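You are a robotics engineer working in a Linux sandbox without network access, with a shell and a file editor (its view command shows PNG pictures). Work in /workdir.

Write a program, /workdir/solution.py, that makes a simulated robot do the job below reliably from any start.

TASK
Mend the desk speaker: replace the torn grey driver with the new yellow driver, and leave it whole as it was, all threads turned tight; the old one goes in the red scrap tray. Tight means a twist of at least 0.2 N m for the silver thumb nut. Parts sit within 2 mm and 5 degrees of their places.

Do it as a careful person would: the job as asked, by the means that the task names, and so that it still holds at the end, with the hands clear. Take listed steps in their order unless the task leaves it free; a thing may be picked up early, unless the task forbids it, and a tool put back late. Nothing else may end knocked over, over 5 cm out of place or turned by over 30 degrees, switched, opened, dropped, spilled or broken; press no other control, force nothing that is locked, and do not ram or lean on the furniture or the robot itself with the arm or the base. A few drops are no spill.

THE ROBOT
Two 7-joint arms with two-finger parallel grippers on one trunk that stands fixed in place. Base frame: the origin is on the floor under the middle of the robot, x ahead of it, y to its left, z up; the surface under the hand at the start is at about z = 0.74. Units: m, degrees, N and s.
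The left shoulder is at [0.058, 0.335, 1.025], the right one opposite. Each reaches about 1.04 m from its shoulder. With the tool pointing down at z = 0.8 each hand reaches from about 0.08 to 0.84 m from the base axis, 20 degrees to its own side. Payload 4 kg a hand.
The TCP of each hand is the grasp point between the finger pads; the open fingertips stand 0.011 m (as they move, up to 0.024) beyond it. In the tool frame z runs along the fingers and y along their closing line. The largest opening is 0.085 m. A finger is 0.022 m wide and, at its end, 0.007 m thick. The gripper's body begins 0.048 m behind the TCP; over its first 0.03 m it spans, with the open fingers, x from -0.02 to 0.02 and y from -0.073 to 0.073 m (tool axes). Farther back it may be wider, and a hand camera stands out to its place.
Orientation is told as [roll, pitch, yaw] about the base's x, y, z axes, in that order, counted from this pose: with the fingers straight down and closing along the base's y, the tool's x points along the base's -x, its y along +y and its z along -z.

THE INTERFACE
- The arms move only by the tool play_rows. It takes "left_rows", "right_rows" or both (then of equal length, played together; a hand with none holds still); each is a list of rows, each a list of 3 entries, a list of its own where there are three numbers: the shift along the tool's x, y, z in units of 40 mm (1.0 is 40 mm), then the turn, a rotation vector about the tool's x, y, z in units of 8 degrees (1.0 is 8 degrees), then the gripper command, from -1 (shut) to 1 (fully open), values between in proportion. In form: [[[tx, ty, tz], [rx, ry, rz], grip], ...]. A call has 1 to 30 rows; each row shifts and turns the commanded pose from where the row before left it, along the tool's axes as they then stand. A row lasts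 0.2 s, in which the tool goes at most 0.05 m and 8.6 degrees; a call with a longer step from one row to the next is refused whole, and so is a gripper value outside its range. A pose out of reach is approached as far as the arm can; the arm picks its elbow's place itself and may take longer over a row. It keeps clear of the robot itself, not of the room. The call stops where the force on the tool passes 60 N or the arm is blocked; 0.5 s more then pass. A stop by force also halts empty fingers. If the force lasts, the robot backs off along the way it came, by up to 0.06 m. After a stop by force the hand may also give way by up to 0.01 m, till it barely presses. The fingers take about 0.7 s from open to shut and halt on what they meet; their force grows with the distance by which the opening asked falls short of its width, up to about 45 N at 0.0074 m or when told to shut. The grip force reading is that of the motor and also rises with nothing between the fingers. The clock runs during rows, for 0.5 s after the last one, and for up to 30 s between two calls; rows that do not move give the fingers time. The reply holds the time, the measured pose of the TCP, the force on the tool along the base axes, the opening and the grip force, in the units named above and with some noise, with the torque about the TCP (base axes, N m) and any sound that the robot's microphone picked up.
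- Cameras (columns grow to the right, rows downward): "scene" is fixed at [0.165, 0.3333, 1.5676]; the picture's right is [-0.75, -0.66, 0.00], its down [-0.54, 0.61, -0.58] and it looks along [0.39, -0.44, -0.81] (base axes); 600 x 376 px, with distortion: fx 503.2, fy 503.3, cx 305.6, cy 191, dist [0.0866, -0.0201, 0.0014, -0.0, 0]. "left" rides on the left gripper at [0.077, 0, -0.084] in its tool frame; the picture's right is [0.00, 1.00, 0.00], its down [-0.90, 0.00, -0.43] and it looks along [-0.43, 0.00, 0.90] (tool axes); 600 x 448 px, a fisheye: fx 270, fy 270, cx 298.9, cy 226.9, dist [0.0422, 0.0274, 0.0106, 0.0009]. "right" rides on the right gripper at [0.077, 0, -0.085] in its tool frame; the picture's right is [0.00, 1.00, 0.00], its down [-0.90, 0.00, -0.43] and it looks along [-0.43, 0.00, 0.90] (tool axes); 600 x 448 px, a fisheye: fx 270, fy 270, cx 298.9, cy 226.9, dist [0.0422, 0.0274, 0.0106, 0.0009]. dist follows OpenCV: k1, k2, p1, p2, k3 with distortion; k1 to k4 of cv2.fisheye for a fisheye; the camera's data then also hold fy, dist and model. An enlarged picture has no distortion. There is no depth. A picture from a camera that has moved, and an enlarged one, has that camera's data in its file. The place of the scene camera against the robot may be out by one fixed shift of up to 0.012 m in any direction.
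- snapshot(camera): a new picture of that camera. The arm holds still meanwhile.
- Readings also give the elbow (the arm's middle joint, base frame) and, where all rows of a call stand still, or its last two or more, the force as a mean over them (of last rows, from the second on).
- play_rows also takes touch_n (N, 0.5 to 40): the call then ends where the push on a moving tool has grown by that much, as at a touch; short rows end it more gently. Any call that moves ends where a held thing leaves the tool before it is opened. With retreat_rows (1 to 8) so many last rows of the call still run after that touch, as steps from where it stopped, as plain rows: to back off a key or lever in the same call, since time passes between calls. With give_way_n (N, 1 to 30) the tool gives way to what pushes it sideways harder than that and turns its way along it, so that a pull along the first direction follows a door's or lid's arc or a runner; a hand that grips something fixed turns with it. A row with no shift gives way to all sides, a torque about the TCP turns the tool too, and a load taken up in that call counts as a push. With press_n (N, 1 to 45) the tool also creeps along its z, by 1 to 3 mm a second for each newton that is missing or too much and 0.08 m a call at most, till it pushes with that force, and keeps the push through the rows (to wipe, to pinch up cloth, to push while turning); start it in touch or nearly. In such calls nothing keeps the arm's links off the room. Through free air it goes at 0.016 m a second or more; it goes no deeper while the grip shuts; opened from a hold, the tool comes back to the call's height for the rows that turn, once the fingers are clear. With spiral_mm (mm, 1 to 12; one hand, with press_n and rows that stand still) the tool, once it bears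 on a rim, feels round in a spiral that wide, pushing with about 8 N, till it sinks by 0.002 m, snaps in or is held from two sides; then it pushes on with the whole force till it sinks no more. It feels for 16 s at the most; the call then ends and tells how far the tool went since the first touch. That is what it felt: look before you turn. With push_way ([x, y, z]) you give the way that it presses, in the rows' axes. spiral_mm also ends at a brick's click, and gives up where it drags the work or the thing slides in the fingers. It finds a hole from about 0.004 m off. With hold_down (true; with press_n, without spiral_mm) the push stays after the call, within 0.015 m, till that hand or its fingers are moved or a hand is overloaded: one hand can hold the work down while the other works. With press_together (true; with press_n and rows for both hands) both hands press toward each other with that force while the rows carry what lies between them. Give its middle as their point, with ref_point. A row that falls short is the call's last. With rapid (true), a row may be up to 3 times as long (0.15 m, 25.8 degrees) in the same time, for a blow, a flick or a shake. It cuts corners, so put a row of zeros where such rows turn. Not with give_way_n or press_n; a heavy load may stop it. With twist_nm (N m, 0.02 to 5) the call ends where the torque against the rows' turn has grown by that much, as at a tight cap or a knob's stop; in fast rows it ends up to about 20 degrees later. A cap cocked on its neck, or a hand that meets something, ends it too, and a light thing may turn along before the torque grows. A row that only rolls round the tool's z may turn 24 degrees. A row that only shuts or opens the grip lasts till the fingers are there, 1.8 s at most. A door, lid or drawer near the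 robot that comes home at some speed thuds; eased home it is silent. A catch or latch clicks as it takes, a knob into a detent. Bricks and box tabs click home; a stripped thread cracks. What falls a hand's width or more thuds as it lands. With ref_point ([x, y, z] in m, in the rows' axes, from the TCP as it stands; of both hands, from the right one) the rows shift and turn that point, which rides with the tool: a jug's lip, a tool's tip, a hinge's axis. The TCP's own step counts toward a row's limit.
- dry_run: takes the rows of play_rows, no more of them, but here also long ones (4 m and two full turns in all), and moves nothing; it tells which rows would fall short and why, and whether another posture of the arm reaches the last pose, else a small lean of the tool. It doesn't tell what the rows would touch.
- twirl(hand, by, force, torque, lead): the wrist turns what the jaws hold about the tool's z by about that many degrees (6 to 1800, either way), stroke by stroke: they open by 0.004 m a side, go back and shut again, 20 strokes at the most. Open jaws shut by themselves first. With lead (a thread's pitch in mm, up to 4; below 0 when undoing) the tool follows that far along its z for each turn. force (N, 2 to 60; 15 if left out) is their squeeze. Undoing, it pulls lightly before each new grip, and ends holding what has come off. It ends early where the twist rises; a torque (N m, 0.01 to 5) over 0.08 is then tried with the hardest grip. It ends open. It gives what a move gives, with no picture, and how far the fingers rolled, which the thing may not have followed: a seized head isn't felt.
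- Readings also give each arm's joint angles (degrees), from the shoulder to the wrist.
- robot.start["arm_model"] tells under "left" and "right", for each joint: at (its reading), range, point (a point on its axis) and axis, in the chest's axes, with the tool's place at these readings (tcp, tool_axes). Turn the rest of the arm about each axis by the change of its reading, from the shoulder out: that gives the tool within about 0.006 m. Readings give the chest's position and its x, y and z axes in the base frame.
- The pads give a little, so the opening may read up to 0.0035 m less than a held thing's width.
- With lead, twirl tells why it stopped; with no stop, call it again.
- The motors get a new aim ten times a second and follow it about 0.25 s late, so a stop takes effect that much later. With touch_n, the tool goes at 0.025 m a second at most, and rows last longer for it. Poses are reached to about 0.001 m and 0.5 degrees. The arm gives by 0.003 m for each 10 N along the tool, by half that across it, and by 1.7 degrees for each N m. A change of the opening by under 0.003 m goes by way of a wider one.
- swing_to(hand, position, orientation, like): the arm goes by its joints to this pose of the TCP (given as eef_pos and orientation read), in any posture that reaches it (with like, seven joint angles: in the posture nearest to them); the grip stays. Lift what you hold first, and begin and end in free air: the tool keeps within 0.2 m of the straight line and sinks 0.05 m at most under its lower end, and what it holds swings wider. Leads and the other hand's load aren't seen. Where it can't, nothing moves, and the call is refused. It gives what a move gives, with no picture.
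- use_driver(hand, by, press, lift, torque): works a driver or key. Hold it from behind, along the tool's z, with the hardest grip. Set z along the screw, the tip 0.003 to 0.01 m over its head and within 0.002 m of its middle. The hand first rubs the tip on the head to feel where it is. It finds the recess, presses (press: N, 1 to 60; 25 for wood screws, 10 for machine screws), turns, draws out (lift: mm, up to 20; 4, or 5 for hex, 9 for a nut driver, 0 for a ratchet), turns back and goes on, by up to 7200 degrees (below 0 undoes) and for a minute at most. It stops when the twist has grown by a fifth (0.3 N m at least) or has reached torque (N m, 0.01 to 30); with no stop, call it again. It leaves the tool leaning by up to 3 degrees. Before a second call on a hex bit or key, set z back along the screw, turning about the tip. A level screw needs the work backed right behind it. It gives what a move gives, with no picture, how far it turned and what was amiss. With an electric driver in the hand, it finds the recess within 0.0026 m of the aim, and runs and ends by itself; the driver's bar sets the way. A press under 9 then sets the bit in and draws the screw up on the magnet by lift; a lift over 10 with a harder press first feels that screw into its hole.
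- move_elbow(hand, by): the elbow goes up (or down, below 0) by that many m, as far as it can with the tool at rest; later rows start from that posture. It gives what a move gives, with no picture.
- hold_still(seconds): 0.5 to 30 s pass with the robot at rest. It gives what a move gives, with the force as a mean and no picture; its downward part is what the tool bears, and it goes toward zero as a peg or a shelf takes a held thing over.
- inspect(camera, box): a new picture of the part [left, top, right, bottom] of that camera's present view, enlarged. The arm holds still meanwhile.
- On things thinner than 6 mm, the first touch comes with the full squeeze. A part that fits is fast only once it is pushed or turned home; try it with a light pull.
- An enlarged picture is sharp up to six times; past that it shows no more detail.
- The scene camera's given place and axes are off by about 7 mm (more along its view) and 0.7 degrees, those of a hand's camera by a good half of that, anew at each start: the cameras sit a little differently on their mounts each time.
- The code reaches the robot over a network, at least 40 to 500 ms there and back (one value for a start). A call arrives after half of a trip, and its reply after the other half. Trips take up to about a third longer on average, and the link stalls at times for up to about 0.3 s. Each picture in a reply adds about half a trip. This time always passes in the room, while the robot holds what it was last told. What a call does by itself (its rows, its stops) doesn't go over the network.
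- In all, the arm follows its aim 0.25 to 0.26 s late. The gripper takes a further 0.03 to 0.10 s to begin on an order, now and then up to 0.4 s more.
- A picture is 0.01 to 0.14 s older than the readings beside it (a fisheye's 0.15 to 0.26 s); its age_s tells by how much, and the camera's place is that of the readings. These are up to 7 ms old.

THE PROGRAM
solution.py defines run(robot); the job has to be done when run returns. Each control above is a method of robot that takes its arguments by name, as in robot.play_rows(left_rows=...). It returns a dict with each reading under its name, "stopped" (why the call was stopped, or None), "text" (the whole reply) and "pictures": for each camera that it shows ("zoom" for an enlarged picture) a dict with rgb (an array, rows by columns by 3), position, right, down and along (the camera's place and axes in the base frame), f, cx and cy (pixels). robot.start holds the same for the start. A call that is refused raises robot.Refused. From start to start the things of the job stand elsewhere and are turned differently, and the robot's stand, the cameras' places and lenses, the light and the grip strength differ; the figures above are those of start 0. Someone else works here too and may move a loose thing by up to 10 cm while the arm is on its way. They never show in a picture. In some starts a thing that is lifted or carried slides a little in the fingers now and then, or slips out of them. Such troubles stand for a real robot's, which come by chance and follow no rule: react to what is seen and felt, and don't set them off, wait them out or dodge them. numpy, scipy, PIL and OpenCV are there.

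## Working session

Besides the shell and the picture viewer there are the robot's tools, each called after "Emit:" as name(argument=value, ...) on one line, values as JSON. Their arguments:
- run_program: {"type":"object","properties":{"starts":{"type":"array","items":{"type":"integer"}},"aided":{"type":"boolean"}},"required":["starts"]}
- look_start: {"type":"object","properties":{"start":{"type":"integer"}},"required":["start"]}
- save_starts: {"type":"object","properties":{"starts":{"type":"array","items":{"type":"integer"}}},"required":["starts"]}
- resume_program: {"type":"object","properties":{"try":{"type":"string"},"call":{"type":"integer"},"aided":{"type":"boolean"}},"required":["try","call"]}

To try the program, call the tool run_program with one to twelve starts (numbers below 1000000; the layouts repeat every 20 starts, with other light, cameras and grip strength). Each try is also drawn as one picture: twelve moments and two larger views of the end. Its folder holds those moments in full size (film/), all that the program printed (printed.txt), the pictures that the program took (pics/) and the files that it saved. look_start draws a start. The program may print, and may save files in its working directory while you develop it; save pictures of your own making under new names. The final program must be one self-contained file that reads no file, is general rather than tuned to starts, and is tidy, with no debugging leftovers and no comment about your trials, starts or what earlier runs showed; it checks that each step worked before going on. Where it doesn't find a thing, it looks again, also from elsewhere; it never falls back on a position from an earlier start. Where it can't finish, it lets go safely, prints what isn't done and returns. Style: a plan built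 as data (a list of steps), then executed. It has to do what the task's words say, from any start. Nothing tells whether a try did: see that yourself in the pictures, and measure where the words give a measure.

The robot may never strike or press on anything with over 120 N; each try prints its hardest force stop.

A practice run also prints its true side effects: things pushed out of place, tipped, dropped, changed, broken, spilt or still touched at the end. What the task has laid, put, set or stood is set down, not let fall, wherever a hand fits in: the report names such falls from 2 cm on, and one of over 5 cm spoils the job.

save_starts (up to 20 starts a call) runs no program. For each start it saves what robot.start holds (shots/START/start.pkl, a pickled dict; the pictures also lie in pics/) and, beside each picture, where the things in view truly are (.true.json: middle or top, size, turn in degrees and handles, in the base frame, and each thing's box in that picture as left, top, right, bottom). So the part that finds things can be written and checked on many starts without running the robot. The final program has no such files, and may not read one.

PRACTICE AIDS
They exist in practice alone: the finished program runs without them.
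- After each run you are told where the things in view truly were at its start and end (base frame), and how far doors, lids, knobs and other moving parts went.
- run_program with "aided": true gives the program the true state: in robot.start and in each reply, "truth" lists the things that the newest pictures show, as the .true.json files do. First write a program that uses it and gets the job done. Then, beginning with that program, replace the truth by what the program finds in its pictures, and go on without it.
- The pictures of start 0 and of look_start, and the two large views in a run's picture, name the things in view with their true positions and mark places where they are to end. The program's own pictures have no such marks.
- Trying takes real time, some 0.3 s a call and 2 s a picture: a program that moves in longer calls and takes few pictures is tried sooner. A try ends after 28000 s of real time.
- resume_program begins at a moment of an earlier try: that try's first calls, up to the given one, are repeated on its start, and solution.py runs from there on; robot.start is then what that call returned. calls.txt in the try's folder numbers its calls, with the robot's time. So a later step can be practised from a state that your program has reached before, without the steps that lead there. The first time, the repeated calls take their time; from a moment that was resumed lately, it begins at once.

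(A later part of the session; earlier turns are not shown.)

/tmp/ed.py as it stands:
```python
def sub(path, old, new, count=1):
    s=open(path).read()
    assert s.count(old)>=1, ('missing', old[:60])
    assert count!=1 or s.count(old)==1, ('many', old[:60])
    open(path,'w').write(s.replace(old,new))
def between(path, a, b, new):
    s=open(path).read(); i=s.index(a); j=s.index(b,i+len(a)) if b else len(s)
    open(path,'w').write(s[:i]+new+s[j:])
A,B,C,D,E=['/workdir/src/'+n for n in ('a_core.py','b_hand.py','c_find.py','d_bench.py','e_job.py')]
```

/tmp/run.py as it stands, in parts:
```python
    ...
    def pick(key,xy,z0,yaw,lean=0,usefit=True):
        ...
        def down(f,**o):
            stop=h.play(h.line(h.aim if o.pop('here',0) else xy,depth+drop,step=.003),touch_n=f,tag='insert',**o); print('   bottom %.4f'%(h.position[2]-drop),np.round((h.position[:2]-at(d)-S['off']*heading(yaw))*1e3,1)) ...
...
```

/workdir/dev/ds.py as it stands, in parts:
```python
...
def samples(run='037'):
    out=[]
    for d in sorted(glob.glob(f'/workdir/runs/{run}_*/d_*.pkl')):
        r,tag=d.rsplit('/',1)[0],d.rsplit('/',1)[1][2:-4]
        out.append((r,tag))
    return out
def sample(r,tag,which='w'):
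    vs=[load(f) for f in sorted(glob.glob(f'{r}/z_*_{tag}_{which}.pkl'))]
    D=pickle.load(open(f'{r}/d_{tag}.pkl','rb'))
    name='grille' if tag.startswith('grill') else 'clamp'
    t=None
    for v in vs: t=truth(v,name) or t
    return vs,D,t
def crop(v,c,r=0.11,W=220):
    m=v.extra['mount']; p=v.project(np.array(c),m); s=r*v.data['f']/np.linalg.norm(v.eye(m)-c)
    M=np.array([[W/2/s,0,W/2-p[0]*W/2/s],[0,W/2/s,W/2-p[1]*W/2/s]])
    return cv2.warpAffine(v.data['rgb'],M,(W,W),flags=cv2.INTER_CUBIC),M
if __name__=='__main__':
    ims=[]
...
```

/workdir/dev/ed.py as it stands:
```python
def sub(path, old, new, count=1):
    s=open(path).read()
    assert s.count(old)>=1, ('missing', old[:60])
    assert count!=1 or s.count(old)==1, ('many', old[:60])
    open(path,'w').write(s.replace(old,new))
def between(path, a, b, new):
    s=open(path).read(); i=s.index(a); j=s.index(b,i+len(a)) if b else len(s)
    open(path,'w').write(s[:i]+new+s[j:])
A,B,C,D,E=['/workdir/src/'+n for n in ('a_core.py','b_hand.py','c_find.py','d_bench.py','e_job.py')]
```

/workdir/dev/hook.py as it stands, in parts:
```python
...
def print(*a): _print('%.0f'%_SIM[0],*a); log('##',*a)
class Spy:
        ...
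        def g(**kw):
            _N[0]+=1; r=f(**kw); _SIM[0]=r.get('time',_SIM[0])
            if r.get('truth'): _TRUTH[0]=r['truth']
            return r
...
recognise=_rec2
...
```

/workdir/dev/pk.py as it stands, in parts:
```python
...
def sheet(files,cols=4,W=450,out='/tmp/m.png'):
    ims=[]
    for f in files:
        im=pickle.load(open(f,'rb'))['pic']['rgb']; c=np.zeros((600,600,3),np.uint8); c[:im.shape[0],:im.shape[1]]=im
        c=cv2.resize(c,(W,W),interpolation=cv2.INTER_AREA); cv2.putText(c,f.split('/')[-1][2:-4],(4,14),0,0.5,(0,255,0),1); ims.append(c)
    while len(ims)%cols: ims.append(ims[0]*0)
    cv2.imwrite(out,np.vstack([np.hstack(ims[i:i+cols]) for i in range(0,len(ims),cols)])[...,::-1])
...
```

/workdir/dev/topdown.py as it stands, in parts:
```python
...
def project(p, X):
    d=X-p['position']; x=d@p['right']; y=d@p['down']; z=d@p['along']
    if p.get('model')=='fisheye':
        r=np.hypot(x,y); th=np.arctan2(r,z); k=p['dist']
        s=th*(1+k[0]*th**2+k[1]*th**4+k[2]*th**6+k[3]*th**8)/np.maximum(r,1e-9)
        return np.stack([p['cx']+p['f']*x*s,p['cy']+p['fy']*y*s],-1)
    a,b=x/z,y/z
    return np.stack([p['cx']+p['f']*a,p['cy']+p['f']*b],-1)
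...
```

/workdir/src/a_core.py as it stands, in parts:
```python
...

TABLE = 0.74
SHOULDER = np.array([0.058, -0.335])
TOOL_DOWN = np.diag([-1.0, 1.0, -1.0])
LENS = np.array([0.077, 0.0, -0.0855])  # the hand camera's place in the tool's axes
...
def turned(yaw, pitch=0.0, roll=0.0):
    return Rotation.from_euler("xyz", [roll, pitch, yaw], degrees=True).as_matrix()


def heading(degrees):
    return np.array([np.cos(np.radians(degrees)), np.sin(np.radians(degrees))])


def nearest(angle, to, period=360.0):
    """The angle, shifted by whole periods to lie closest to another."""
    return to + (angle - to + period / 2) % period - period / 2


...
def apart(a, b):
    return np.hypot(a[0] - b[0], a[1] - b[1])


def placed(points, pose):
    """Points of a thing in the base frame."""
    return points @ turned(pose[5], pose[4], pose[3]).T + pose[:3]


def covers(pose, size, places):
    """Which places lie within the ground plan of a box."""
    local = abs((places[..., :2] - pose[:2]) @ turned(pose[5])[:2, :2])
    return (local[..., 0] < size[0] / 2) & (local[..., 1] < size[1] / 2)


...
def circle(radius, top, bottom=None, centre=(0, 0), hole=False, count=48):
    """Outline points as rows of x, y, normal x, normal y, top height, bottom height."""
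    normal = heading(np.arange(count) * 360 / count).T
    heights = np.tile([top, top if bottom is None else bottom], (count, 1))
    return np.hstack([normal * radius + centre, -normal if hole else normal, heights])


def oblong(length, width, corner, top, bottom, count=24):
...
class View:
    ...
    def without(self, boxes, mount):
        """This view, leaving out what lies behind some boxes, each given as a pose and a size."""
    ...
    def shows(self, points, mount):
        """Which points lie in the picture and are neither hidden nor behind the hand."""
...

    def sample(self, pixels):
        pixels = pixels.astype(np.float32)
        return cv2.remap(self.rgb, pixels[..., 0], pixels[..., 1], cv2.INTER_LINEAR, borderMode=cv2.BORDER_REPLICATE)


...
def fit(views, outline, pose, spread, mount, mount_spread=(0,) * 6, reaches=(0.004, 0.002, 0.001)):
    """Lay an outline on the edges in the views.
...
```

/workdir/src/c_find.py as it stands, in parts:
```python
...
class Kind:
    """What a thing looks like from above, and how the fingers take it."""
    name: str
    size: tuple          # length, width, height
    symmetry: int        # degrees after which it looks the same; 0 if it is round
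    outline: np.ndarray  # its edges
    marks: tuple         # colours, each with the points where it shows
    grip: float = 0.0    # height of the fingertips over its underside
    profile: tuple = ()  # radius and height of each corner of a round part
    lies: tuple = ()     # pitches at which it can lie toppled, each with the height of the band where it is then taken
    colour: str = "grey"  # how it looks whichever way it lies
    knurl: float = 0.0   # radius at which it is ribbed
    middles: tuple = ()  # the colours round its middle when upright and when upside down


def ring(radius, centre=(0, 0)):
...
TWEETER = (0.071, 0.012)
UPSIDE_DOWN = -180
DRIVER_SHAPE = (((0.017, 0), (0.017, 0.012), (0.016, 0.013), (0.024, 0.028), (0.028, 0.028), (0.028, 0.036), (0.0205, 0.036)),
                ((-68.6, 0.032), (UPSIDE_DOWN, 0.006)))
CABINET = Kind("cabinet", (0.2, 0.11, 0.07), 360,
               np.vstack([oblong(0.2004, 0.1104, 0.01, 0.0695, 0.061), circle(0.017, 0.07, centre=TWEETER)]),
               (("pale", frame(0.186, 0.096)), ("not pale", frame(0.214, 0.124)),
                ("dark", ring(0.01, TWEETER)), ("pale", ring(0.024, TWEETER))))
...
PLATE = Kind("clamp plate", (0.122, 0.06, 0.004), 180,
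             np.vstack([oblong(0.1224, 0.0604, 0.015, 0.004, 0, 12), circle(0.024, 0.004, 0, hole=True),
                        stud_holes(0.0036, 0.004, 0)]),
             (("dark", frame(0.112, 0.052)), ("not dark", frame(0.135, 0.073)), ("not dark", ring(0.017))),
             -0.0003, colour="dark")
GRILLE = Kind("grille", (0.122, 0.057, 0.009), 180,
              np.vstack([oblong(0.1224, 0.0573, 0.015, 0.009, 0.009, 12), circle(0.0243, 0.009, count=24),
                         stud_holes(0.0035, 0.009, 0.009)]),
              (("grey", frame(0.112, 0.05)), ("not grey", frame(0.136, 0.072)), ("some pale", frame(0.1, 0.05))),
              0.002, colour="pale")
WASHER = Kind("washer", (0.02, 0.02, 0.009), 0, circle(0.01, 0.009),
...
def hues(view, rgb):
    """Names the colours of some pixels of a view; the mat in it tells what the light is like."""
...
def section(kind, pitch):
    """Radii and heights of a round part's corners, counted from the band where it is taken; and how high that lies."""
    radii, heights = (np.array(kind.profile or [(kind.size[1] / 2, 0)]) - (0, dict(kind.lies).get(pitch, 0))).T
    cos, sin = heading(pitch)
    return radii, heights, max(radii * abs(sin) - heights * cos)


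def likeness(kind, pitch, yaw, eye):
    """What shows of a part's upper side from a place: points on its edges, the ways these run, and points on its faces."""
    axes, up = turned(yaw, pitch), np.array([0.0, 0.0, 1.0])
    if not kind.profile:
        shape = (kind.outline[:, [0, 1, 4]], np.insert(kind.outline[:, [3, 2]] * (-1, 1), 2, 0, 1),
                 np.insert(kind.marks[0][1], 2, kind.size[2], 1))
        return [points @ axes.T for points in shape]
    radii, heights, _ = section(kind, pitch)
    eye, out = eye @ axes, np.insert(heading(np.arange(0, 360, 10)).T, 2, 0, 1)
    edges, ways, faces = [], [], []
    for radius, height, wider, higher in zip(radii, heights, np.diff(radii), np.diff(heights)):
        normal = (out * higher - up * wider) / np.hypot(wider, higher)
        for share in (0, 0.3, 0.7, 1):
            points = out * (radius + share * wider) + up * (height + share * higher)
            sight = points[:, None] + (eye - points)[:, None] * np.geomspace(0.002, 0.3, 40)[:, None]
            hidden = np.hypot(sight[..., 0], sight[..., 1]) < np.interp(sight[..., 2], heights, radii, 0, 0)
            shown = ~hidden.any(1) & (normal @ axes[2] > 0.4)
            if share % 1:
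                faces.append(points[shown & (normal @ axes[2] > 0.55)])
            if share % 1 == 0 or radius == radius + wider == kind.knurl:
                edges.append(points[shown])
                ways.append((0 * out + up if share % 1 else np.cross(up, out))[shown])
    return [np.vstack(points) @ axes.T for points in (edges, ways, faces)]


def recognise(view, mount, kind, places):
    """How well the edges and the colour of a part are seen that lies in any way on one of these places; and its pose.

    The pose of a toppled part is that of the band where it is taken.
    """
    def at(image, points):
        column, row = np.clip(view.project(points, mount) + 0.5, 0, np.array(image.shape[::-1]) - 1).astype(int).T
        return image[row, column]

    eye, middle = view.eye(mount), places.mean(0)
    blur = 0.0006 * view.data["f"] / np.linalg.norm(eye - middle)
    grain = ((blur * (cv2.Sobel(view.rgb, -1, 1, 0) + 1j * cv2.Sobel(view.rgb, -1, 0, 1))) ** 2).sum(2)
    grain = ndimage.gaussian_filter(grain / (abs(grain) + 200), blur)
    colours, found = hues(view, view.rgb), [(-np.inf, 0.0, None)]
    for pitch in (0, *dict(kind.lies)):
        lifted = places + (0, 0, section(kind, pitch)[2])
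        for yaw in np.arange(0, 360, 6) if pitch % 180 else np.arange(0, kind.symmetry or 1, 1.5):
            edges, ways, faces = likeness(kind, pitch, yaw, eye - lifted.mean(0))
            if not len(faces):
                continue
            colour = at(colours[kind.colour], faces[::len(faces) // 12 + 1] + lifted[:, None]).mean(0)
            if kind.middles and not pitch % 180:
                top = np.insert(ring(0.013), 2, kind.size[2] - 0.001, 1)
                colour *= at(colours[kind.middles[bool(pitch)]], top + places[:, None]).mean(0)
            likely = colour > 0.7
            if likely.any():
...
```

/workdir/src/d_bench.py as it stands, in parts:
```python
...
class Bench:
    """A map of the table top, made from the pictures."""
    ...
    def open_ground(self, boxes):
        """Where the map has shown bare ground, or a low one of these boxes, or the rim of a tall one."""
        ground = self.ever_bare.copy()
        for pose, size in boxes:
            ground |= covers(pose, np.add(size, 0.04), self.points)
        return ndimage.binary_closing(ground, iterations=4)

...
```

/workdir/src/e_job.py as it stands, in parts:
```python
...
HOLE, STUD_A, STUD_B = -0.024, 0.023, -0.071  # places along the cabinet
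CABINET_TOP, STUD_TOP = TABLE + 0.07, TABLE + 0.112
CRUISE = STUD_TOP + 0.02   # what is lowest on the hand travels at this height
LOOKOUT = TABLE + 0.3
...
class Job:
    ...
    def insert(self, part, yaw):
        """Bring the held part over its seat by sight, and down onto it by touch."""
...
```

View /tmp/m.png

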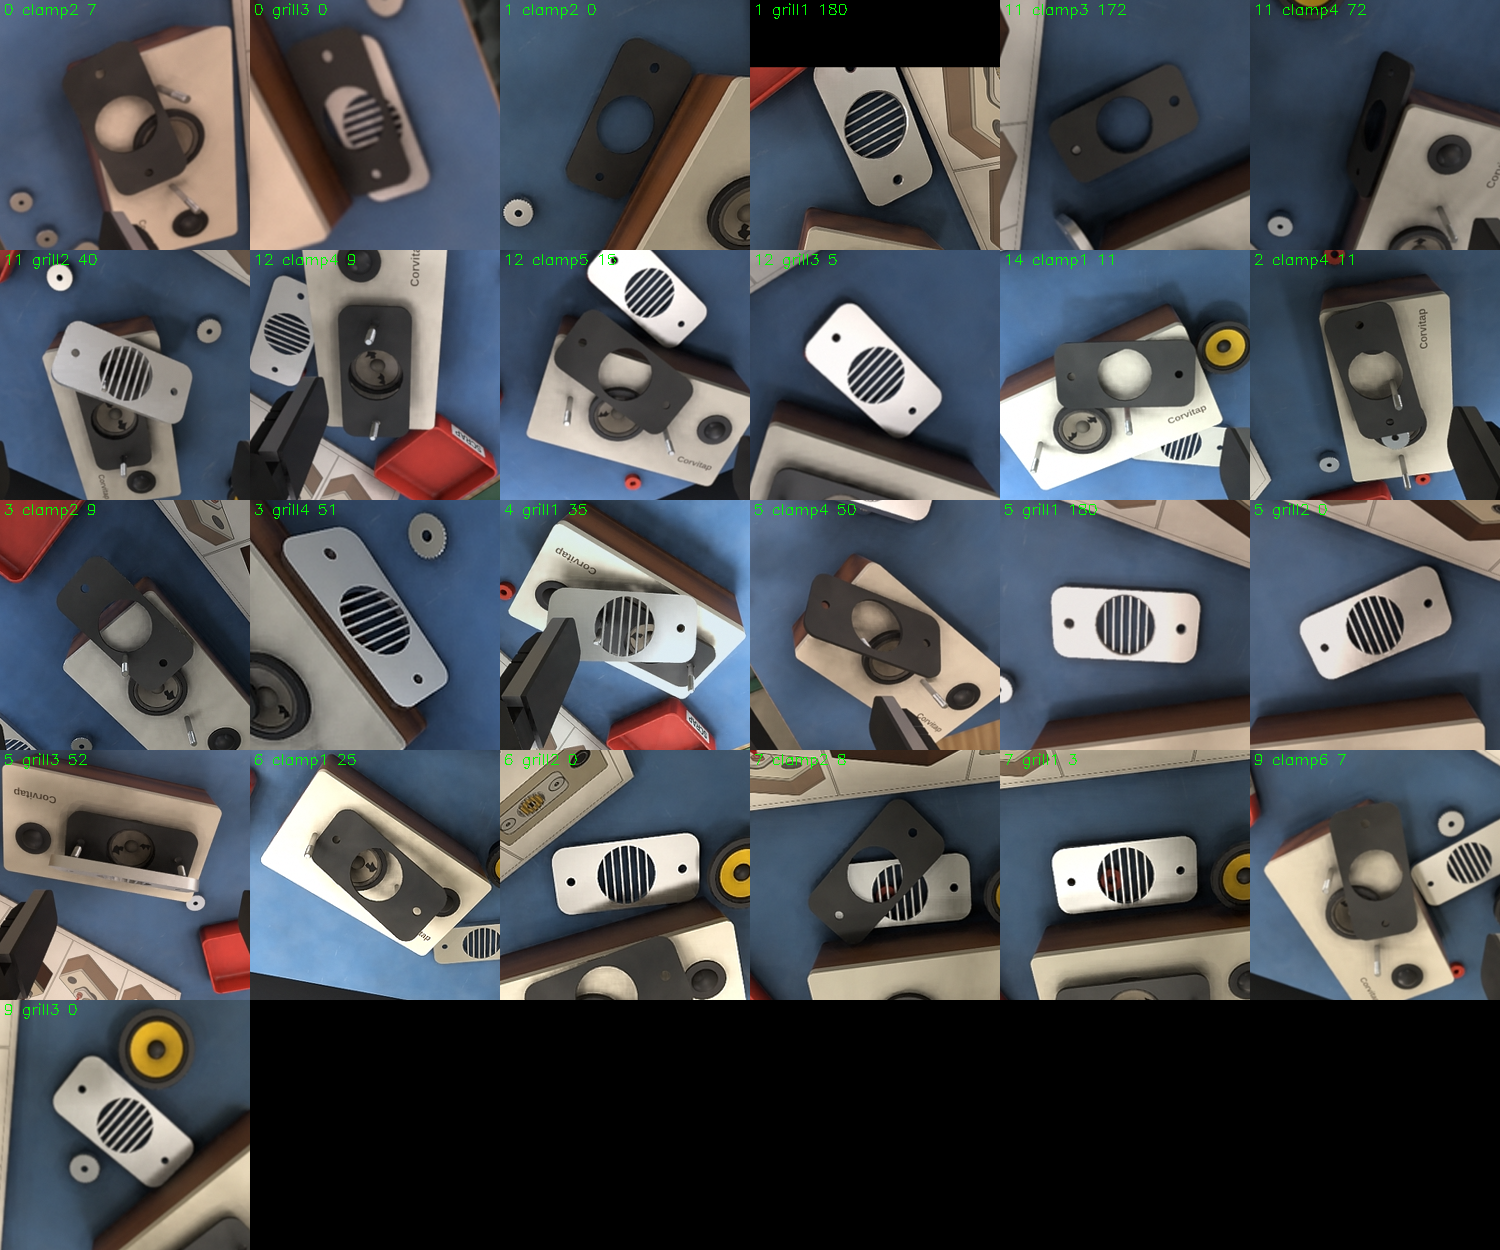

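```bash
cd /workdir/dev; cat > t_flip.py <<'E'
from ds import *
ims=[]
for r,tag in (('5','grill1'),('5','grill2'),('1','grill1')):
    vs,D,t=sample('/workdir/runs/037_start'+r,tag,'z'); c=np.array(t['centre'])
    vs=[v for v in vs if v.shows(c[None]+[[0,0,0],[.03,0,0],[-.03,0,0],[0,.03,0],[0,-.03,0]],v.extra['mount']).all()]
    vs.sort(key=lambda v:apart(v.position,c))
    for v in (vs+vs+vs)[:4]:
        im,_=crop(v,c,.05,350); cv2.putText(im,'%s %d'%(r,t['tilt']),(3,14),0,.5,(0,255,0),1); ims.append(im)
sheet(ims,4,350)
E
python3 t_flip.py
```

```text
(no output)
```

View /tmp/m.png

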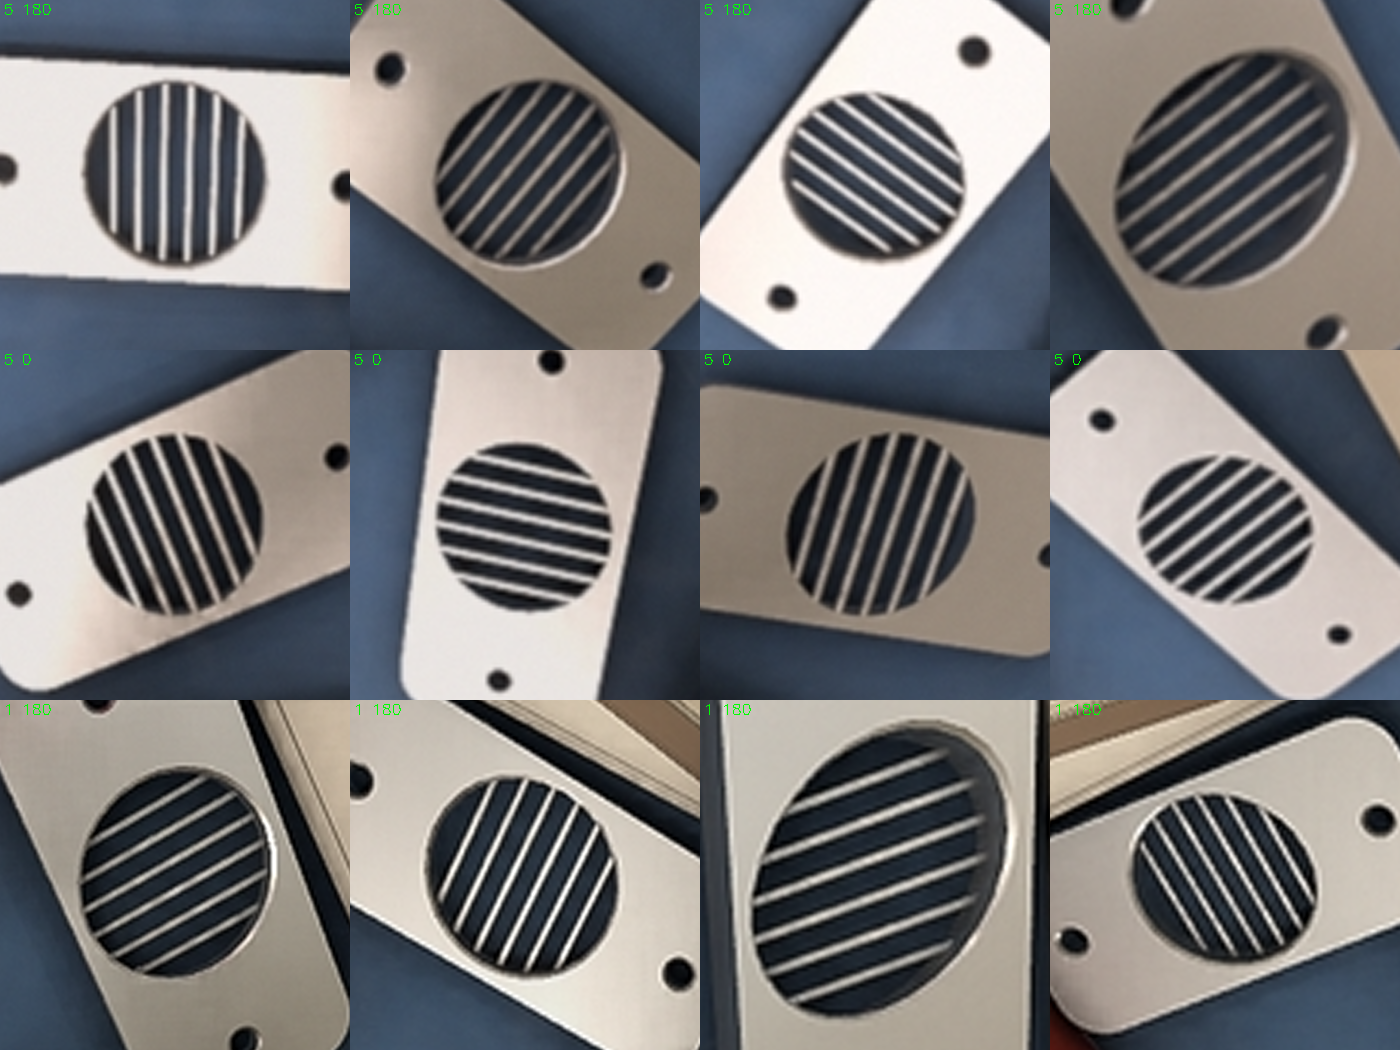

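```bash
cd /workdir/dev; cat > flat.py <<'E'
from ds import *
CABINET_TOP=TABLE+.07
P=dict(cell=.004,n0=200000,keep=300,kids=40,rounds=10,blur=.0012,thr=200,wc=1.0,sig=(2,1,0))
def grain_of(view, blur):
    grain = ((blur * (cv2.Sobel(view.rgb, -1, 1, 0) + 1j * cv2.Sobel(view.rgb, -1, 0, 1))) ** 2).sum(2)
    return ndimage.gaussian_filter(grain / (abs(grain) + P['thr']), blur)
def evidence(views, mount, grid, cabinet, colour):
    votes = count = forms = 0
    for view in views:
        eye = view.eye(mount)
        crossing = grid + (eye - grid) * (CABINET_TOP - grid[..., 2:]) / (eye[2] - grid[..., 2:])
        seen = view.shows(grid, mount) & ~(covers(cabinet, CABINET.size, crossing) & (grid[..., 2] < CABINET_TOP))
        pixels = view.project(grid, mount)
        column, row = np.moveaxis(np.clip(pixels + 0.5, 0, np.array(view.rgb.shape[1::-1]) - 1).astype(int), -1, 0)
        slope = np.stack(np.gradient(pixels @ [1, -1j]), -1).astype(np.complex64)
        edge = 2 * seen * grain_of(view, P['blur']/.0012)[row, column] / (abs(slope) ** 2).sum(-1)
        forms = forms - (edge.astype(np.complex64)[..., None, None] * slope[..., None] * slope[..., None, :]).real
        votes, count = votes + seen * hues(view, view.rgb)[colour][row, column], count + seen
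    return (votes / (count + 0.5)).astype(np.float32), forms / (count + 1.0).astype(np.float32)[..., None, None]
def model(kind):
    L,W,H=kind.size
    e=np.vstack([oblong(L,W,.015,0,0,4),circle(.024,0,count=8)])[:,:4]
    if kind is GRILLE: e=np.vstack([e,[(x,y,1,0) for x in(-.012,0,.012) for y in (-.012,0,.012)]])
    pts=np.insert(e[:,:2],2,0,1); ways=np.insert(e[:,[3,2]]*(-1,1),2,0,1)
    face=np.array([(x,y,0) for x in(-.05,-.032,.032,.05) for y in(-.019,.019)])
    return pts,ways,face
def locate(views,mount,kind,around,cabinet,ground=None,seed=0):
    cell=P['cell']; steps=np.arange(-.2,.2,cell)
    grid=np.stack(np.meshgrid(around[0]+steps,around[1]+steps,TABLE+np.arange(-cell,.14,cell),indexing='ij'),-1)
    t0=time.time()
    votes,forms=evidence(views,mount,grid,cabinet,'dark' if kind is PLATE else 'grey')
    if ground is not None: votes*=ground(grid)
    votes[:,:,[0,-1]]=0; votes[[0,-1]]=0; votes[:,[0,-1]]=0
    t1=time.time()
    pts,ways,face=model(kind); rng=np.random.default_rng(seed)
    def cells(R,c,p):
        i=np.rint((p@R.transpose(0,2,1)+c[:,None]-grid[0,0,0])/cell).astype(int)
        return np.ravel_multi_index(np.moveaxis(i,-1,0),votes.shape,mode='clip')
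    def score(rot,c,F):
        R=rot.as_matrix(); w=(ways@R.transpose(0,2,1)).astype(np.float32)
        col=votes.ravel()[cells(R,c,face)].mean(1)
        return np.einsum('npi,npij,npj->n',w,F.reshape(-1,3,3)[cells(R,c,pts)],w,optimize=False)/len(pts)*col**P['wc']
    starts=grid[votes>.7]
    if not len(starts): return []
    n=P['n0']; tilt=rng.uniform(0,1,n)**2*np.pi/2; a=rng.uniform(0,360,n)
    rot=Rotation.from_rotvec(np.insert(heading(a).T*tilt[:,None],2,0,1))*Rotation.from_euler('z',rng.uniform(0,360,(n,1)),degrees=True)
    c=starts[rng.integers(len(starts),size=n)]-rot.apply([.04,0.015,0])
    ok=votes.ravel()[cells(rot.as_matrix(),c,face)].mean(1)>.5; rot,c=rot[ok],c[ok]
    out=[]
    F=ndimage.gaussian_filter(forms,(1.2,1.2,1.2,0,0)); s=score(rot,c,F); best=np.argsort(-s)[:P['keep']]; rot,c=rot[best],c[best]
    for k,spread in enumerate(np.geomspace(.006,.0012,P['rounds'])):
        if k==P['rounds']//2: F=forms
        m=len(c); K=P['kids']; idx=np.repeat(np.arange(m),K); noise=rng.normal(0,spread,(m*K,6)); noise[::K]=0
        r2=Rotation.from_rotvec(noise[:,3:]/.04)*rot[idx]; c2=c[idx]+noise[:,:3]
        s=score(r2,c2,F).reshape(m,K); pick=np.arange(m)*K+s.argmax(1); order=np.argsort(-s.max(1))[:int(m*.75)]
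        rot,c,s=r2[pick[order]],c2[pick[order]],s.max(1)[order]
    t2=time.time()
    for r,cc,ss in zip(rot,c,s):
        R=r.as_matrix()
        if R[2,2]<0: R=R*(1,-1,-1)
        pose=np.array([*(cc-R[:,2]*kind.size[2]),*Rotation.from_matrix(R).as_euler('xyz',degrees=True)])
        if any(np.linalg.norm(pose[:3]-o[3][:3])<.004 and abs(R[:,2]@turned(*o[3][:2:-1])[:,2])>.99 for o in out): continue
        vs=[v.without([(cabinet,CABINET.size)],mount) if pose[2]<CABINET_TOP-.02 else v for v in views if (v.eye(mount)-cc)@R[:,2]>.1]
        p,_,share=fit(vs,kind.outline,pose,(.004,.004,.004,5,5,5),mount,reaches=(.005,.003,.002,.0015))
        out.append((share,ss,p,pose))
        if len(out)>=4: break
    P['t']=(t1-t0,t2-t1,time.time()-t2)
    return out
def trial(args):
    r,tag=args
    vs,D,t=sample(r,tag); kind=GRILLE if tag.startswith('grill') else PLATE; mount,cab=vs[0].extra['mount'],vs[0].extra['cabinet']
    if not t: return None
    b=Bench(); b.mat,b.bare,b.ever_bare=D['bench']; g=b.open_ground(D['boxes'])
    out=locate(vs,mount,kind,cab,cab,lambda grid:g[b.cells(grid)])
    txt='%-3s %-7s z%.3f t%3d |'%(r.split('start')[1],tag,t['centre'][2],t['tilt']); best=None
    for share,s,p,p0 in out:
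        R=turned(*p[:2:-1]); err=np.linalg.norm(p[:3]+R[:,2]*kind.size[2]/2-t['centre'])
        txt+=' s%.2f sh%.2f e%4.1f t%3.0f |'%(s,share,min(err*1e3,99),np.degrees(np.arccos(R[2,2])))
    return txt
if __name__=='__main__':
    for a in sys.argv[1:]:
        k,v=a.split('='); P[k]=eval(v)
    from multiprocessing import Pool
    S=samples(); t=time.time()
    print(trial(S[1]),P['t'])
    with Pool(2) as p:
        for x in p.imap(trial,S): print(x,flush=True)
    print(time.time()-t)
E
OMP_NUM_THREADS=1 OPENBLAS_NUM_THREADS=1 python3 flat.py
```

```text
0   clamp2  z0.818 t  7 | s0.53 sh0.67 e 2.4 t  8 | (1.3704326152801514, 0.5745847225189209, 0.043607473373413086)
0   clamp1  z0.820 t  0 | s0.58 sh0.52 e 2.5 t  1 |
0   clamp2  z0.818 t  7 | s0.53 sh0.67 e 2.4 t  8 |
0   grill3  z0.745 t  0 | s0.42 sh0.71 e15.9 t  2 | s0.42 sh0.57 e14.5 t  1 |
1   clamp2  z0.742 t  0 | s0.55 sh0.76 e 1.6 t  1 |
1   grill1  z0.745 t180 | s0.55 sh0.93 e 2.5 t  0 |
11  clamp3  z0.751 t172 | s0.57 sh0.68 e 2.3 t  9 |
11  clamp4  z0.769 t 72 | s0.33 sh0.73 e 1.3 t 71 | s0.33 sh0.63 e 1.9 t 71 | s0.30 sh0.80 e 1.2 t 70 | s0.26 sh0.55 e36.1 t 74 |
11  grill1  z0.826 t  0 | s0.50 sh0.78 e 1.0 t  0 |
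11  grill2  z0.833 t 40 | s0.42 sh0.91 e 1.9 t 39 |
12  clamp4  z0.826 t  9 | s0.52 sh0.67 e 2.0 t  9 |
12  clamp5  z0.816 t 15 | s0.51 sh0.78 e 1.9 t 15 |
12  grill1  z0.826 t  0 | s0.54 sh0.96 e 1.0 t  0 |
12  grill2  z0.826 t  0 | s0.52 sh0.84 e 0.8 t  0 |
12  grill3  z0.750 t  5 | s0.59 sh0.94 e 2.1 t  5 |
14  clamp1  z0.817 t 11 | s0.52 sh0.78 e 1.7 t 11 |
2   clamp4  z0.824 t 11 | s0.49 sh0.77 e 1.4 t 11 |
2   grill1  z0.826 t  0 | s0.55 sh0.96 e 1.2 t  0 |
2   grill2  z0.004 t180 | s0.36 sh0.67 e99.0 t  1 |
2   grill3  z0.004 t180 | s0.36 sh0.62 e99.0 t  1 |
3   clamp1  z0.820 t  0 | s0.52 sh0.64 e 0.8 t  1 |
3   clamp2  z0.813 t  9 | s0.48 sh0.77 e 0.7 t 10 |
3   clamp3  z0.820 t  0 | s0.49 sh0.82 e 1.3 t  1 |
3   grill4  z0.765 t 51 | s0.36 sh0.69 e99.0 t  0 |
4   grill1  z0.836 t 35 | s0.41 sh0.82 e 0.5 t 35 |
5   clamp4  z0.834 t 50 | s0.43 sh0.81 e 0.8 t 50 |
5   grill1  z0.745 t180 | s0.60 sh0.88 e 3.0 t  1 |
5   grill2  z0.745 t  0 | s0.60 sh0.85 e 2.5 t  0 |
5   grill3  z0.849 t 52 | s0.40 sh0.91 e 1.4 t 52 | s0.40 sh0.92 e 1.5 t 52 |
6   clamp1  z0.838 t 25 | s0.50 sh0.79 e 1.2 t 25 |
6   grill2  z0.745 t  0 | s0.56 sh0.91 e 2.4 t  1 |
7   clamp2  z0.752 t  8 | s0.42 sh0.77 e 1.4 t  8 | s0.41 sh0.60 e 4.0 t 10 |
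7   grill1  z0.748 t  3 | s0.59 sh0.95 e 2.1 t  3 |
9   clamp4  z0.820 t  0 | s0.55 sh0.58 e 1.2 t  1 |
9   clamp5  z0.820 t  0 | s0.56 sh0.60 e 1.0 t  2 |
9   clamp6  z0.817 t  7 | s0.49 sh0.71 e 0.9 t  7 |
9   grill1  z0.826 t  0 | s0.53 sh0.87 e 1.0 t  0 |
9   grill2  z0.826 t  0 | s0.53 sh0.87 e 1.0 t  0 |
9   grill3  z0.745 t  0 | s0.57 sh0.93 e 2.5 t  1 |
41.94422364234924
```

```bash
cd /workdir/dev; python3 - <<'E'
from ed import *
sub(A,'''    def sample(self, pixels):''','''    def at(self, image, pixels):
        """The values of an image of this view's size at some pixels."""
        column, row = np.moveaxis(np.clip(pixels + 0.5, 0, np.array(image.shape[::-1]) - 1).astype(int), -1, 0)
        return image[row, column]

    def grain(self, blur):
        """The picture's edges as complex numbers: twice the angle across them, and up to 1 in size."""
        twice = ((blur * (cv2.Sobel(self.rgb, -1, 1, 0) + 1j * cv2.Sobel(self.rgb, -1, 0, 1))) ** 2).sum(2)
        return ndimage.gaussian_filter(twice / (abs(twice) + 200), blur)

    def sample(self, pixels):''')
between(C,'''def likeness(''','''    radii, heights, _ = section(kind, pitch)
    eye, out''','''def likeness(kind, pitch, yaw, eye):
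    """What shows of a round part from a place: points on its edges, the ways these run, and points on its faces."""
    axes, up = turned(yaw, pitch), np.array([0.0, 0.0, 1.0])
''')
between(C,'''def recognise(''','''            edges, ways, faces = likeness(''','''def recognise(view, mount, kind, places):
    """How well the edges and the colour of a round part are seen that lies in any way on one of these places; and its pose.

    The pose of a toppled part is that of the band where it is taken.
    """
    def at(image, points):
        return view.at(image, view.project(points, mount))

    eye, middle = view.eye(mount), places.mean(0)
    grain = view.grain(0.0006 * view.data["f"] / np.linalg.norm(eye - middle))
    colours, found = hues(view, view.rgb), [(-np.inf, 0.0, None)]
    for pitch in (0, *dict(kind.lies)):
        lifted = places + (0, 0, section(kind, pitch)[2])
        for yaw in np.arange(0, 360, 6) if pitch % 180 else [0]:
''')
open(C,'a').write('''

def evidence(views, mount, grid, colour, cabinet):
    """For each point of a grid in space, the share of the views that show a colour there;
    and a quadratic form that tells how well they show an edge running in any way through it.
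    """
    votes = count = forms = 0
    for view in views:
        eye, below = view.eye(mount), CABINET_TOP - grid[..., 2:]
        behind = covers(cabinet, CABINET.size, grid + (eye - grid) * below / (eye[2] - grid[..., 2:])) & (below[..., 0] > 0)
        seen, pixels = view.shows(grid, mount) & ~behind, view.project(grid, mount)
        slope = np.stack(np.gradient(pixels @ [1, -1j]), -1)
        edge = 2 * seen * view.at(view.grain(1.0), pixels) / (abs(slope) ** 2).sum(-1)
        forms = forms - (edge[..., None, None] * slope[..., None] * slope[..., None, :]).real
        votes, count = votes + seen * view.at(hues(view, view.rgb)[colour], pixels), count + seen
    return votes / (count + 0.5), forms / (count + 1.0)[..., None, None]


def locate(views, mount, kind, grid, allowed, cabinet):
    """How well a flat part is seen in several views, lying at any slant within a grid; and its pose.

    Many poses are drawn at random, and the best ones are bettered in ever smaller steps.
    """
    def at(field, turns, middles, points):
        places = np.insert(points, 2, 0, 1) @ turns.as_matrix().transpose(0, 2, 1) + middles[:, None]
        cells = np.rint((places - grid[0, 0, 0]) / (grid[1, 1, 1] - grid[0, 0, 0])).astype(int)
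        return field[tuple(np.moveaxis(np.clip(cells, 0, np.array(allowed.shape) - 1), -1, 0))]

    def rate(turns, middles, field):
        score = at(votes, turns, middles, face).mean(1)
        for edges in (oblong(*kind.size[:2], 0.015, 0, 0, 4), kind.window):
            ways = np.insert(edges[:, [3, 2]] * (-1, 1), 2, 0, 1) @ turns.as_matrix().transpose(0, 2, 1)
            support = np.einsum("npi,npij,npj->n", ways, at(field, turns, middles, edges[:, :2]), ways) / len(edges)
            score *= np.sqrt(np.maximum(support, 0))
        return score

    votes, forms = evidence(views, mount, grid, kind.colour, cabinet)
    votes *= ndimage.binary_erosion(allowed)
    face = np.array([(x, y) for x in (-0.05, -0.032, 0.032, 0.05) for y in (-0.019, 0.019)])
    chance, count = np.random.default_rng(), 400_000
    spin, slant, way = chance.uniform(size=(3, count))
    turns = Rotation.from_euler("zxz", np.column_stack([360 * spin, 90 * slant ** 2, 360 * way]), degrees=True)
    middles = chance.choice(grid[votes >= 0.7 * votes.max()], count) - turns.apply([0.04, 0.015, 0])
    kept = np.argsort(-at(votes, turns, middles, face).mean(1))[:count // 3]
    blurred = ndimage.gaussian_filter(forms, (1.2, 1.2, 1.2, 0, 0))
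    kept = kept[np.argsort(-rate(turns[kept], middles[kept], blurred))[:600]]
    for spread in np.geomspace(0.006, 0.0008, 12):
        steps = chance.normal(0, spread, (40 * len(kept), 6))
        steps[::40] = 0
        turns = Rotation.from_rotvec(steps[:, 3:] / 0.04) * turns[kept.repeat(40)]
        middles = middles[kept.repeat(40)] + steps[:, :3]
        scores = rate(turns, middles, blurred if spread > 0.003 else forms).reshape(-1, 40)
        kept = (40 * np.arange(len(scores)) + scores.argmax(1))[np.argsort(-scores.max(1))[:len(scores) * 3 // 4]]
    axes = turns[kept[0]].as_matrix()
    axes[:, 1:] *= np.sign(axes[2, 2])
    return scores.max(), np.array([*(middles[kept[0]] - axes[:, 2] * kind.size[2]), *angles(axes)])


def bars_sunk(view, mount, pose):
    """Whether the grille's bars lie deep in its window, as they do when it is upside down."""
    def contrast(depth):
        x, y = np.meshgrid(np.arange(-2.5, 2.6, 0.5) * BAR_PITCH, np.linspace(-0.01, 0.01, 9))
        light = view.sample(view.project(placed(np.dstack([x, y, 0 * x + GRILLE.size[2] - depth]), pose), mount))
        return light[:, ::2].mean() - light[:, 1::2].mean()

    return contrast(0.004) > contrast(0)
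''')
sub(A,'''def heading(degrees):''','''def angles(axes):
    """Roll, pitch and yaw of some axes."""
    return Rotation.from_matrix(axes).as_euler("xyz", degrees=True)


def heading(degrees):''')
sub(A,'''TABLE = 0.74
''','''TABLE = 0.74
CABINET_TOP, STUD_TOP = TABLE + 0.07, TABLE + 0.112
''')
sub(E,'''CABINET_TOP, STUD_TOP = TABLE + 0.07, TABLE + 0.112
''','')
sub(C,'''    middles: tuple = ()  # the colours round its middle when upright and when upside down
''','''    middles: tuple = ()  # the colours round its middle when upright and when upside down
    window: np.ndarray = None  # the edges in the middle of a flat part
''')
sub(C,'''-0.0003, colour="dark")''','''-0.0003, colour="dark", window=circle(0.024, 0, count=12))''')
sub(C,'''0.002, colour="pale")''','''0.002, window=np.array([(x, y, 1, 0) for x in (-0.014, 0, 0.014) for y in (-0.012, 0, 0.012)]))''')
sub(C,'''UPSIDE_DOWN = -180
''','''BAR_PITCH = 0.048 / 7
UPSIDE_DOWN = -180
''')
E
cat > t_loc.py <<'E'
from ds import *
def trial(args):
    r,tag=args
    vs,D,t=sample(r,tag); kind=GRILLE if tag.startswith('grill') else PLATE; mount,cab=vs[0].extra['mount'],vs[0].extra['cabinet']
    if not t: return None
    b=Bench(); b.mat,b.bare,b.ever_bare=D['bench']; g=b.open_ground(D['boxes'])
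    steps=np.arange(-.2,.2,.004); grid=np.stack(np.meshgrid(cab[0]+steps,cab[1]+steps,TABLE+np.arange(-.004,.16,.004),indexing='ij'),-1)
    t0=time.time(); ok=g[b.cells(grid)]; s,p=locate(vs,mount,kind,grid,ok,cab); dt=time.time()-t0
    s2,p2=locate(vs,mount,kind,grid,ok&(np.linalg.norm(grid-t['centre'],axis=-1)>.045),cab)
    def e(p):
        R=turned(*p[:2:-1]); return '%s t%3.0f y%3.0f'%(np.round(np.clip((p[:3]+R[:,2]*kind.size[2]/2-t['centre'])*1e3,-99,99)),np.degrees(np.arccos(R[2,2])),nearest(p[5]-t['yaw'],0,180))
    R=turned(*p[:2:-1]); q,_,share=fit([v for v in vs if (v.eye(mount)-p[:3])@R[:,2]>.1],kind.outline,p,(.002,.002,.002,3,3,3),mount,reaches=(.003,.002,.0015))
    txt='%-2s %-6s z%.3f t%3d s%.2f false %.2f %s | %s sh%.2f %.0fs'%(r.split('start')[1],tag,t['centre'][2],t['tilt'],s,s2,e(p),e(q),share,dt)
    if kind is GRILLE and t['tilt'] in (0,180) and t['centre'][2]>.7:
        txt+=' sunk:'
        for v in sample(r,tag,'z')[0]:
            d=(v.eye(mount)-q[:3])@turned(q[5]); ang=abs(d[0]/d[2])
            if .35<ang<.9 and v.shows(placed(np.array([[.03,0,.009],[-.03,0,.009]]),q),mount).all():
                pp,_,sh=fit([v],kind.outline,np.array([*q[:2],t['foot_top_z'][0],0,0,q[5]]),(.005,.005,0,0,0,4),mount)
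                if sh>.6: txt+=' %d'%bars_sunk(v,mount,pp)
    return txt
if __name__=='__main__':
    from multiprocessing import Pool
    with Pool(2) as p:
        for x in p.imap(trial,samples()): print(x,flush=True)
E
OMP_NUM_THREADS=1 OPENBLAS_NUM_THREADS=1 python3 t_loc.py
```

```text
0  clamp1 z0.820 t  0 s0.58 false 0.29 [ 1. -1. -3.] t  3 y  2 | [ 1. -1. -2.] t  1 y  0 sh0.53 4s
0  clamp2 z0.818 t  7 s0.54 false 0.27 [-1.  0. -5.] t  7 y  1 | [ 1. -0. -2.] t  7 y  1 sh0.67 4s
0  grill3 z0.745 t  0 s0.40 false 0.33 [  8. -12.  -2.] t 10 y  5 | [  9. -11.  -1.] t  6 y  3 sh0.41 4s sunk: 0
1  clamp2 z0.742 t  0 s0.56 false 0.28 [-0. -1. -2.] t  4 y  0 | [-0.  0. -2.] t  2 y  1 sh0.54 4s
1  grill1 z0.745 t180 s0.54 false 0.30 [-2.  1. -1.] t  5 y -2 | [-1.  0. -2.] t  0 y  0 sh0.78 4s sunk: 1 1
11 clamp3 z0.751 t172 s0.57 false 0.28 [ 0.  1. -3.] t 11 y -1 | [ 0.  1. -2.] t  9 y -0 sh0.67 4s
11 clamp4 z0.769 t 72 s0.33 false 0.25 [1. 3. 1.] t 68 y  0 | [1. 1. 1.] t 68 y -1 sh0.65 5s
11 grill1 z0.826 t  0 s0.54 false 0.27 [ 0.  1. -3.] t  1 y -1 | [ 0.  1. -1.] t  0 y -0 sh0.78 4s sunk: 0 0 0 0 0
11 grill2 z0.833 t 40 s0.39 false 0.28 [ 1.  1. -2.] t 39 y -0 | [ 1.  1. -1.] t 39 y -1 sh0.91 4s
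12 clamp4 z0.826 t  9 s0.51 false 0.27 [ 0.  0. -2.] t  8 y  2 | [ 0.  0. -2.] t  9 y -0 sh0.66 4s
12 clamp5 z0.816 t 15 s0.49 false 0.24 [-0.  1. -3.] t 11 y -1 | [ 1.  0. -2.] t 14 y -0 sh0.78 4s
12 grill1 z0.826 t  0 s0.58 false 0.29 [ 1. -0. -2.] t  2 y  1 | [-0.  1. -1.] t  0 y  0 sh0.95 4s sunk: 0 0 0 0 0
12 grill2 z0.826 t  0 s0.54 false 0.29 [-0. -0. -1.] t  1 y -0 | [ 0.  0. -1.] t  0 y  0 sh0.84 3s sunk: 0 0 0 0 0
12 grill3 z0.750 t  5 s0.62 false 0.31 [ 1. -0. -2.] t  4 y -0 | [ 1.  0. -2.] t  5 y  0 sh0.80 4s
14 clamp1 z0.817 t 11 s0.53 false 0.27 [-1. -1. -3.] t  8 y -0 | [ 0.  0. -2.] t 11 y  0 sh0.77 4s
2  clamp4 z0.824 t 11 s0.46 false 0.26 [ 1.  0. -2.] t  7 y -1 | [ 0. -1. -1.] t 11 y -0 sh0.77 4s
2  grill1 z0.826 t  0 s0.57 false 0.29 [ 2. -0. -3.] t  0 y  0 | [ 1. -0. -1.] t  0 y  0 sh0.95 3s sunk: 0 0 0 0
2  grill2 z0.004 t180 s0.31 false 0.32 [ 99. -99.  99.] t  5 y-56 | [ 99. -99.  99.] t  6 y-54 sh0.39 3s
2  grill3 z0.004 t180 s0.32 false 0.31 [ 99. -99.  99.] t  3 y-57 | [ 99. -99.  99.] t  6 y-54 sh0.37 3s
3  clamp1 z0.820 t  0 s0.51 false 0.26 [ 0.  1. -2.] t  1 y -0 | [ 0. -0. -1.] t  1 y -0 sh0.63 3s
3  clamp2 z0.813 t  9 s0.49 false 0.26 [ 0.  1. -2.] t 10 y  1 | [-0.  0. -1.] t 10 y  0 sh0.78 3s
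3  clamp3 z0.820 t  0 s0.47 false 0.26 [ 0. -2. -3.] t  1 y -0 | [ 0. -1. -1.] t  0 y  0 sh0.82 3s
3  grill4 z0.765 t 51 s0.36 false 0.31 [  3.  -2. -11.] t 43 y -2 | [  3.  -2. -10.] t 45 y -2 sh0.35 3s
4  grill1 z0.836 t 35 s0.39 false 0.28 [-0.  1. -1.] t 34 y -1 | [ 0. -0. -0.] t 35 y -0 sh0.82 3s
5  clamp4 z0.834 t 50 s0.43 false 0.22 [-1. -1. -1.] t 47 y -0 | [ 0. -0. -1.] t 50 y  0 sh0.80 3s
5  grill1 z0.745 t180 s0.60 false 0.34 [-0.  0. -1.] t  7 y -1 | [ 0.  0. -3.] t  1 y -0 sh0.87 3s sunk: 1 1 1 1 1
5  grill2 z0.745 t  0 s0.61 false 0.35 [-1. -0. -2.] t  5 y  0 | [ 0.  1. -2.] t  0 y  0 sh0.82 3s sunk: 0 0 0 0
5  grill3 z0.849 t 52 s0.40 false 0.29 [-2.  1. -5.] t 42 y  1 | [ 0. -0. -2.] t 51 y  0 sh0.83 3s
6  clamp1 z0.838 t 25 s0.48 false 0.29 [ 1. -1. -2.] t 23 y  2 | [ 1. -0. -1.] t 25 y  0 sh0.78 3s
6  grill2 z0.745 t  0 s0.61 false 0.31 [ 2. -1. -2.] t  0 y  1 | [ 1. -1. -2.] t  1 y  0 sh0.72 3s sunk: 0 0 0
7  clamp2 z0.752 t  8 s0.43 false 0.24 [ 1.  1. -2.] t  6 y -1 | [ 1.  1. -1.] t  7 y  1 sh0.63 3s
7  grill1 z0.748 t  3 s0.62 false 0.30 [ 1.  0. -2.] t  2 y  1 | [ 0.  0. -2.] t  3 y  0 sh0.71 3s
9  clamp4 z0.820 t  0 s0.54 false 0.27 [ 1.  0. -3.] t  2 y  3 | [ 1. -1. -1.] t  1 y  1 sh0.57 3s
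9  clamp5 z0.820 t  0 s0.54 false 0.27 [-0.  1. -3.] t  2 y  1 | [ 0. -0. -1.] t  1 y  0 sh0.57 3s
9  clamp6 z0.817 t  7 s0.49 false 0.26 [-0. -1. -2.] t  7 y  0 | [ 0. -0. -1.] t  7 y -1 sh0.69 3s
9  grill1 z0.826 t  0 s0.55 false 0.31 [ 1. -1. -1.] t  1 y -0 | [ 0. -0. -1.] t  0 y  0 sh0.86 3s sunk: 0 0 0 0 0
9  grill2 z0.826 t  0 s0.55 false 0.31 [-1.  1. -2.] t  2 y -0 | [ 0. -0. -1.] t  0 y -0 sh0.86 3s sunk: 0 0 0 0 0
9  grill3 z0.745 t  0 s0.58 false 0.37 [ 0. -0. -4.] t  2 y  1 | [ 1. -0. -2.] t  1 y  0 sh0.77 3s sunk: 0 0
```

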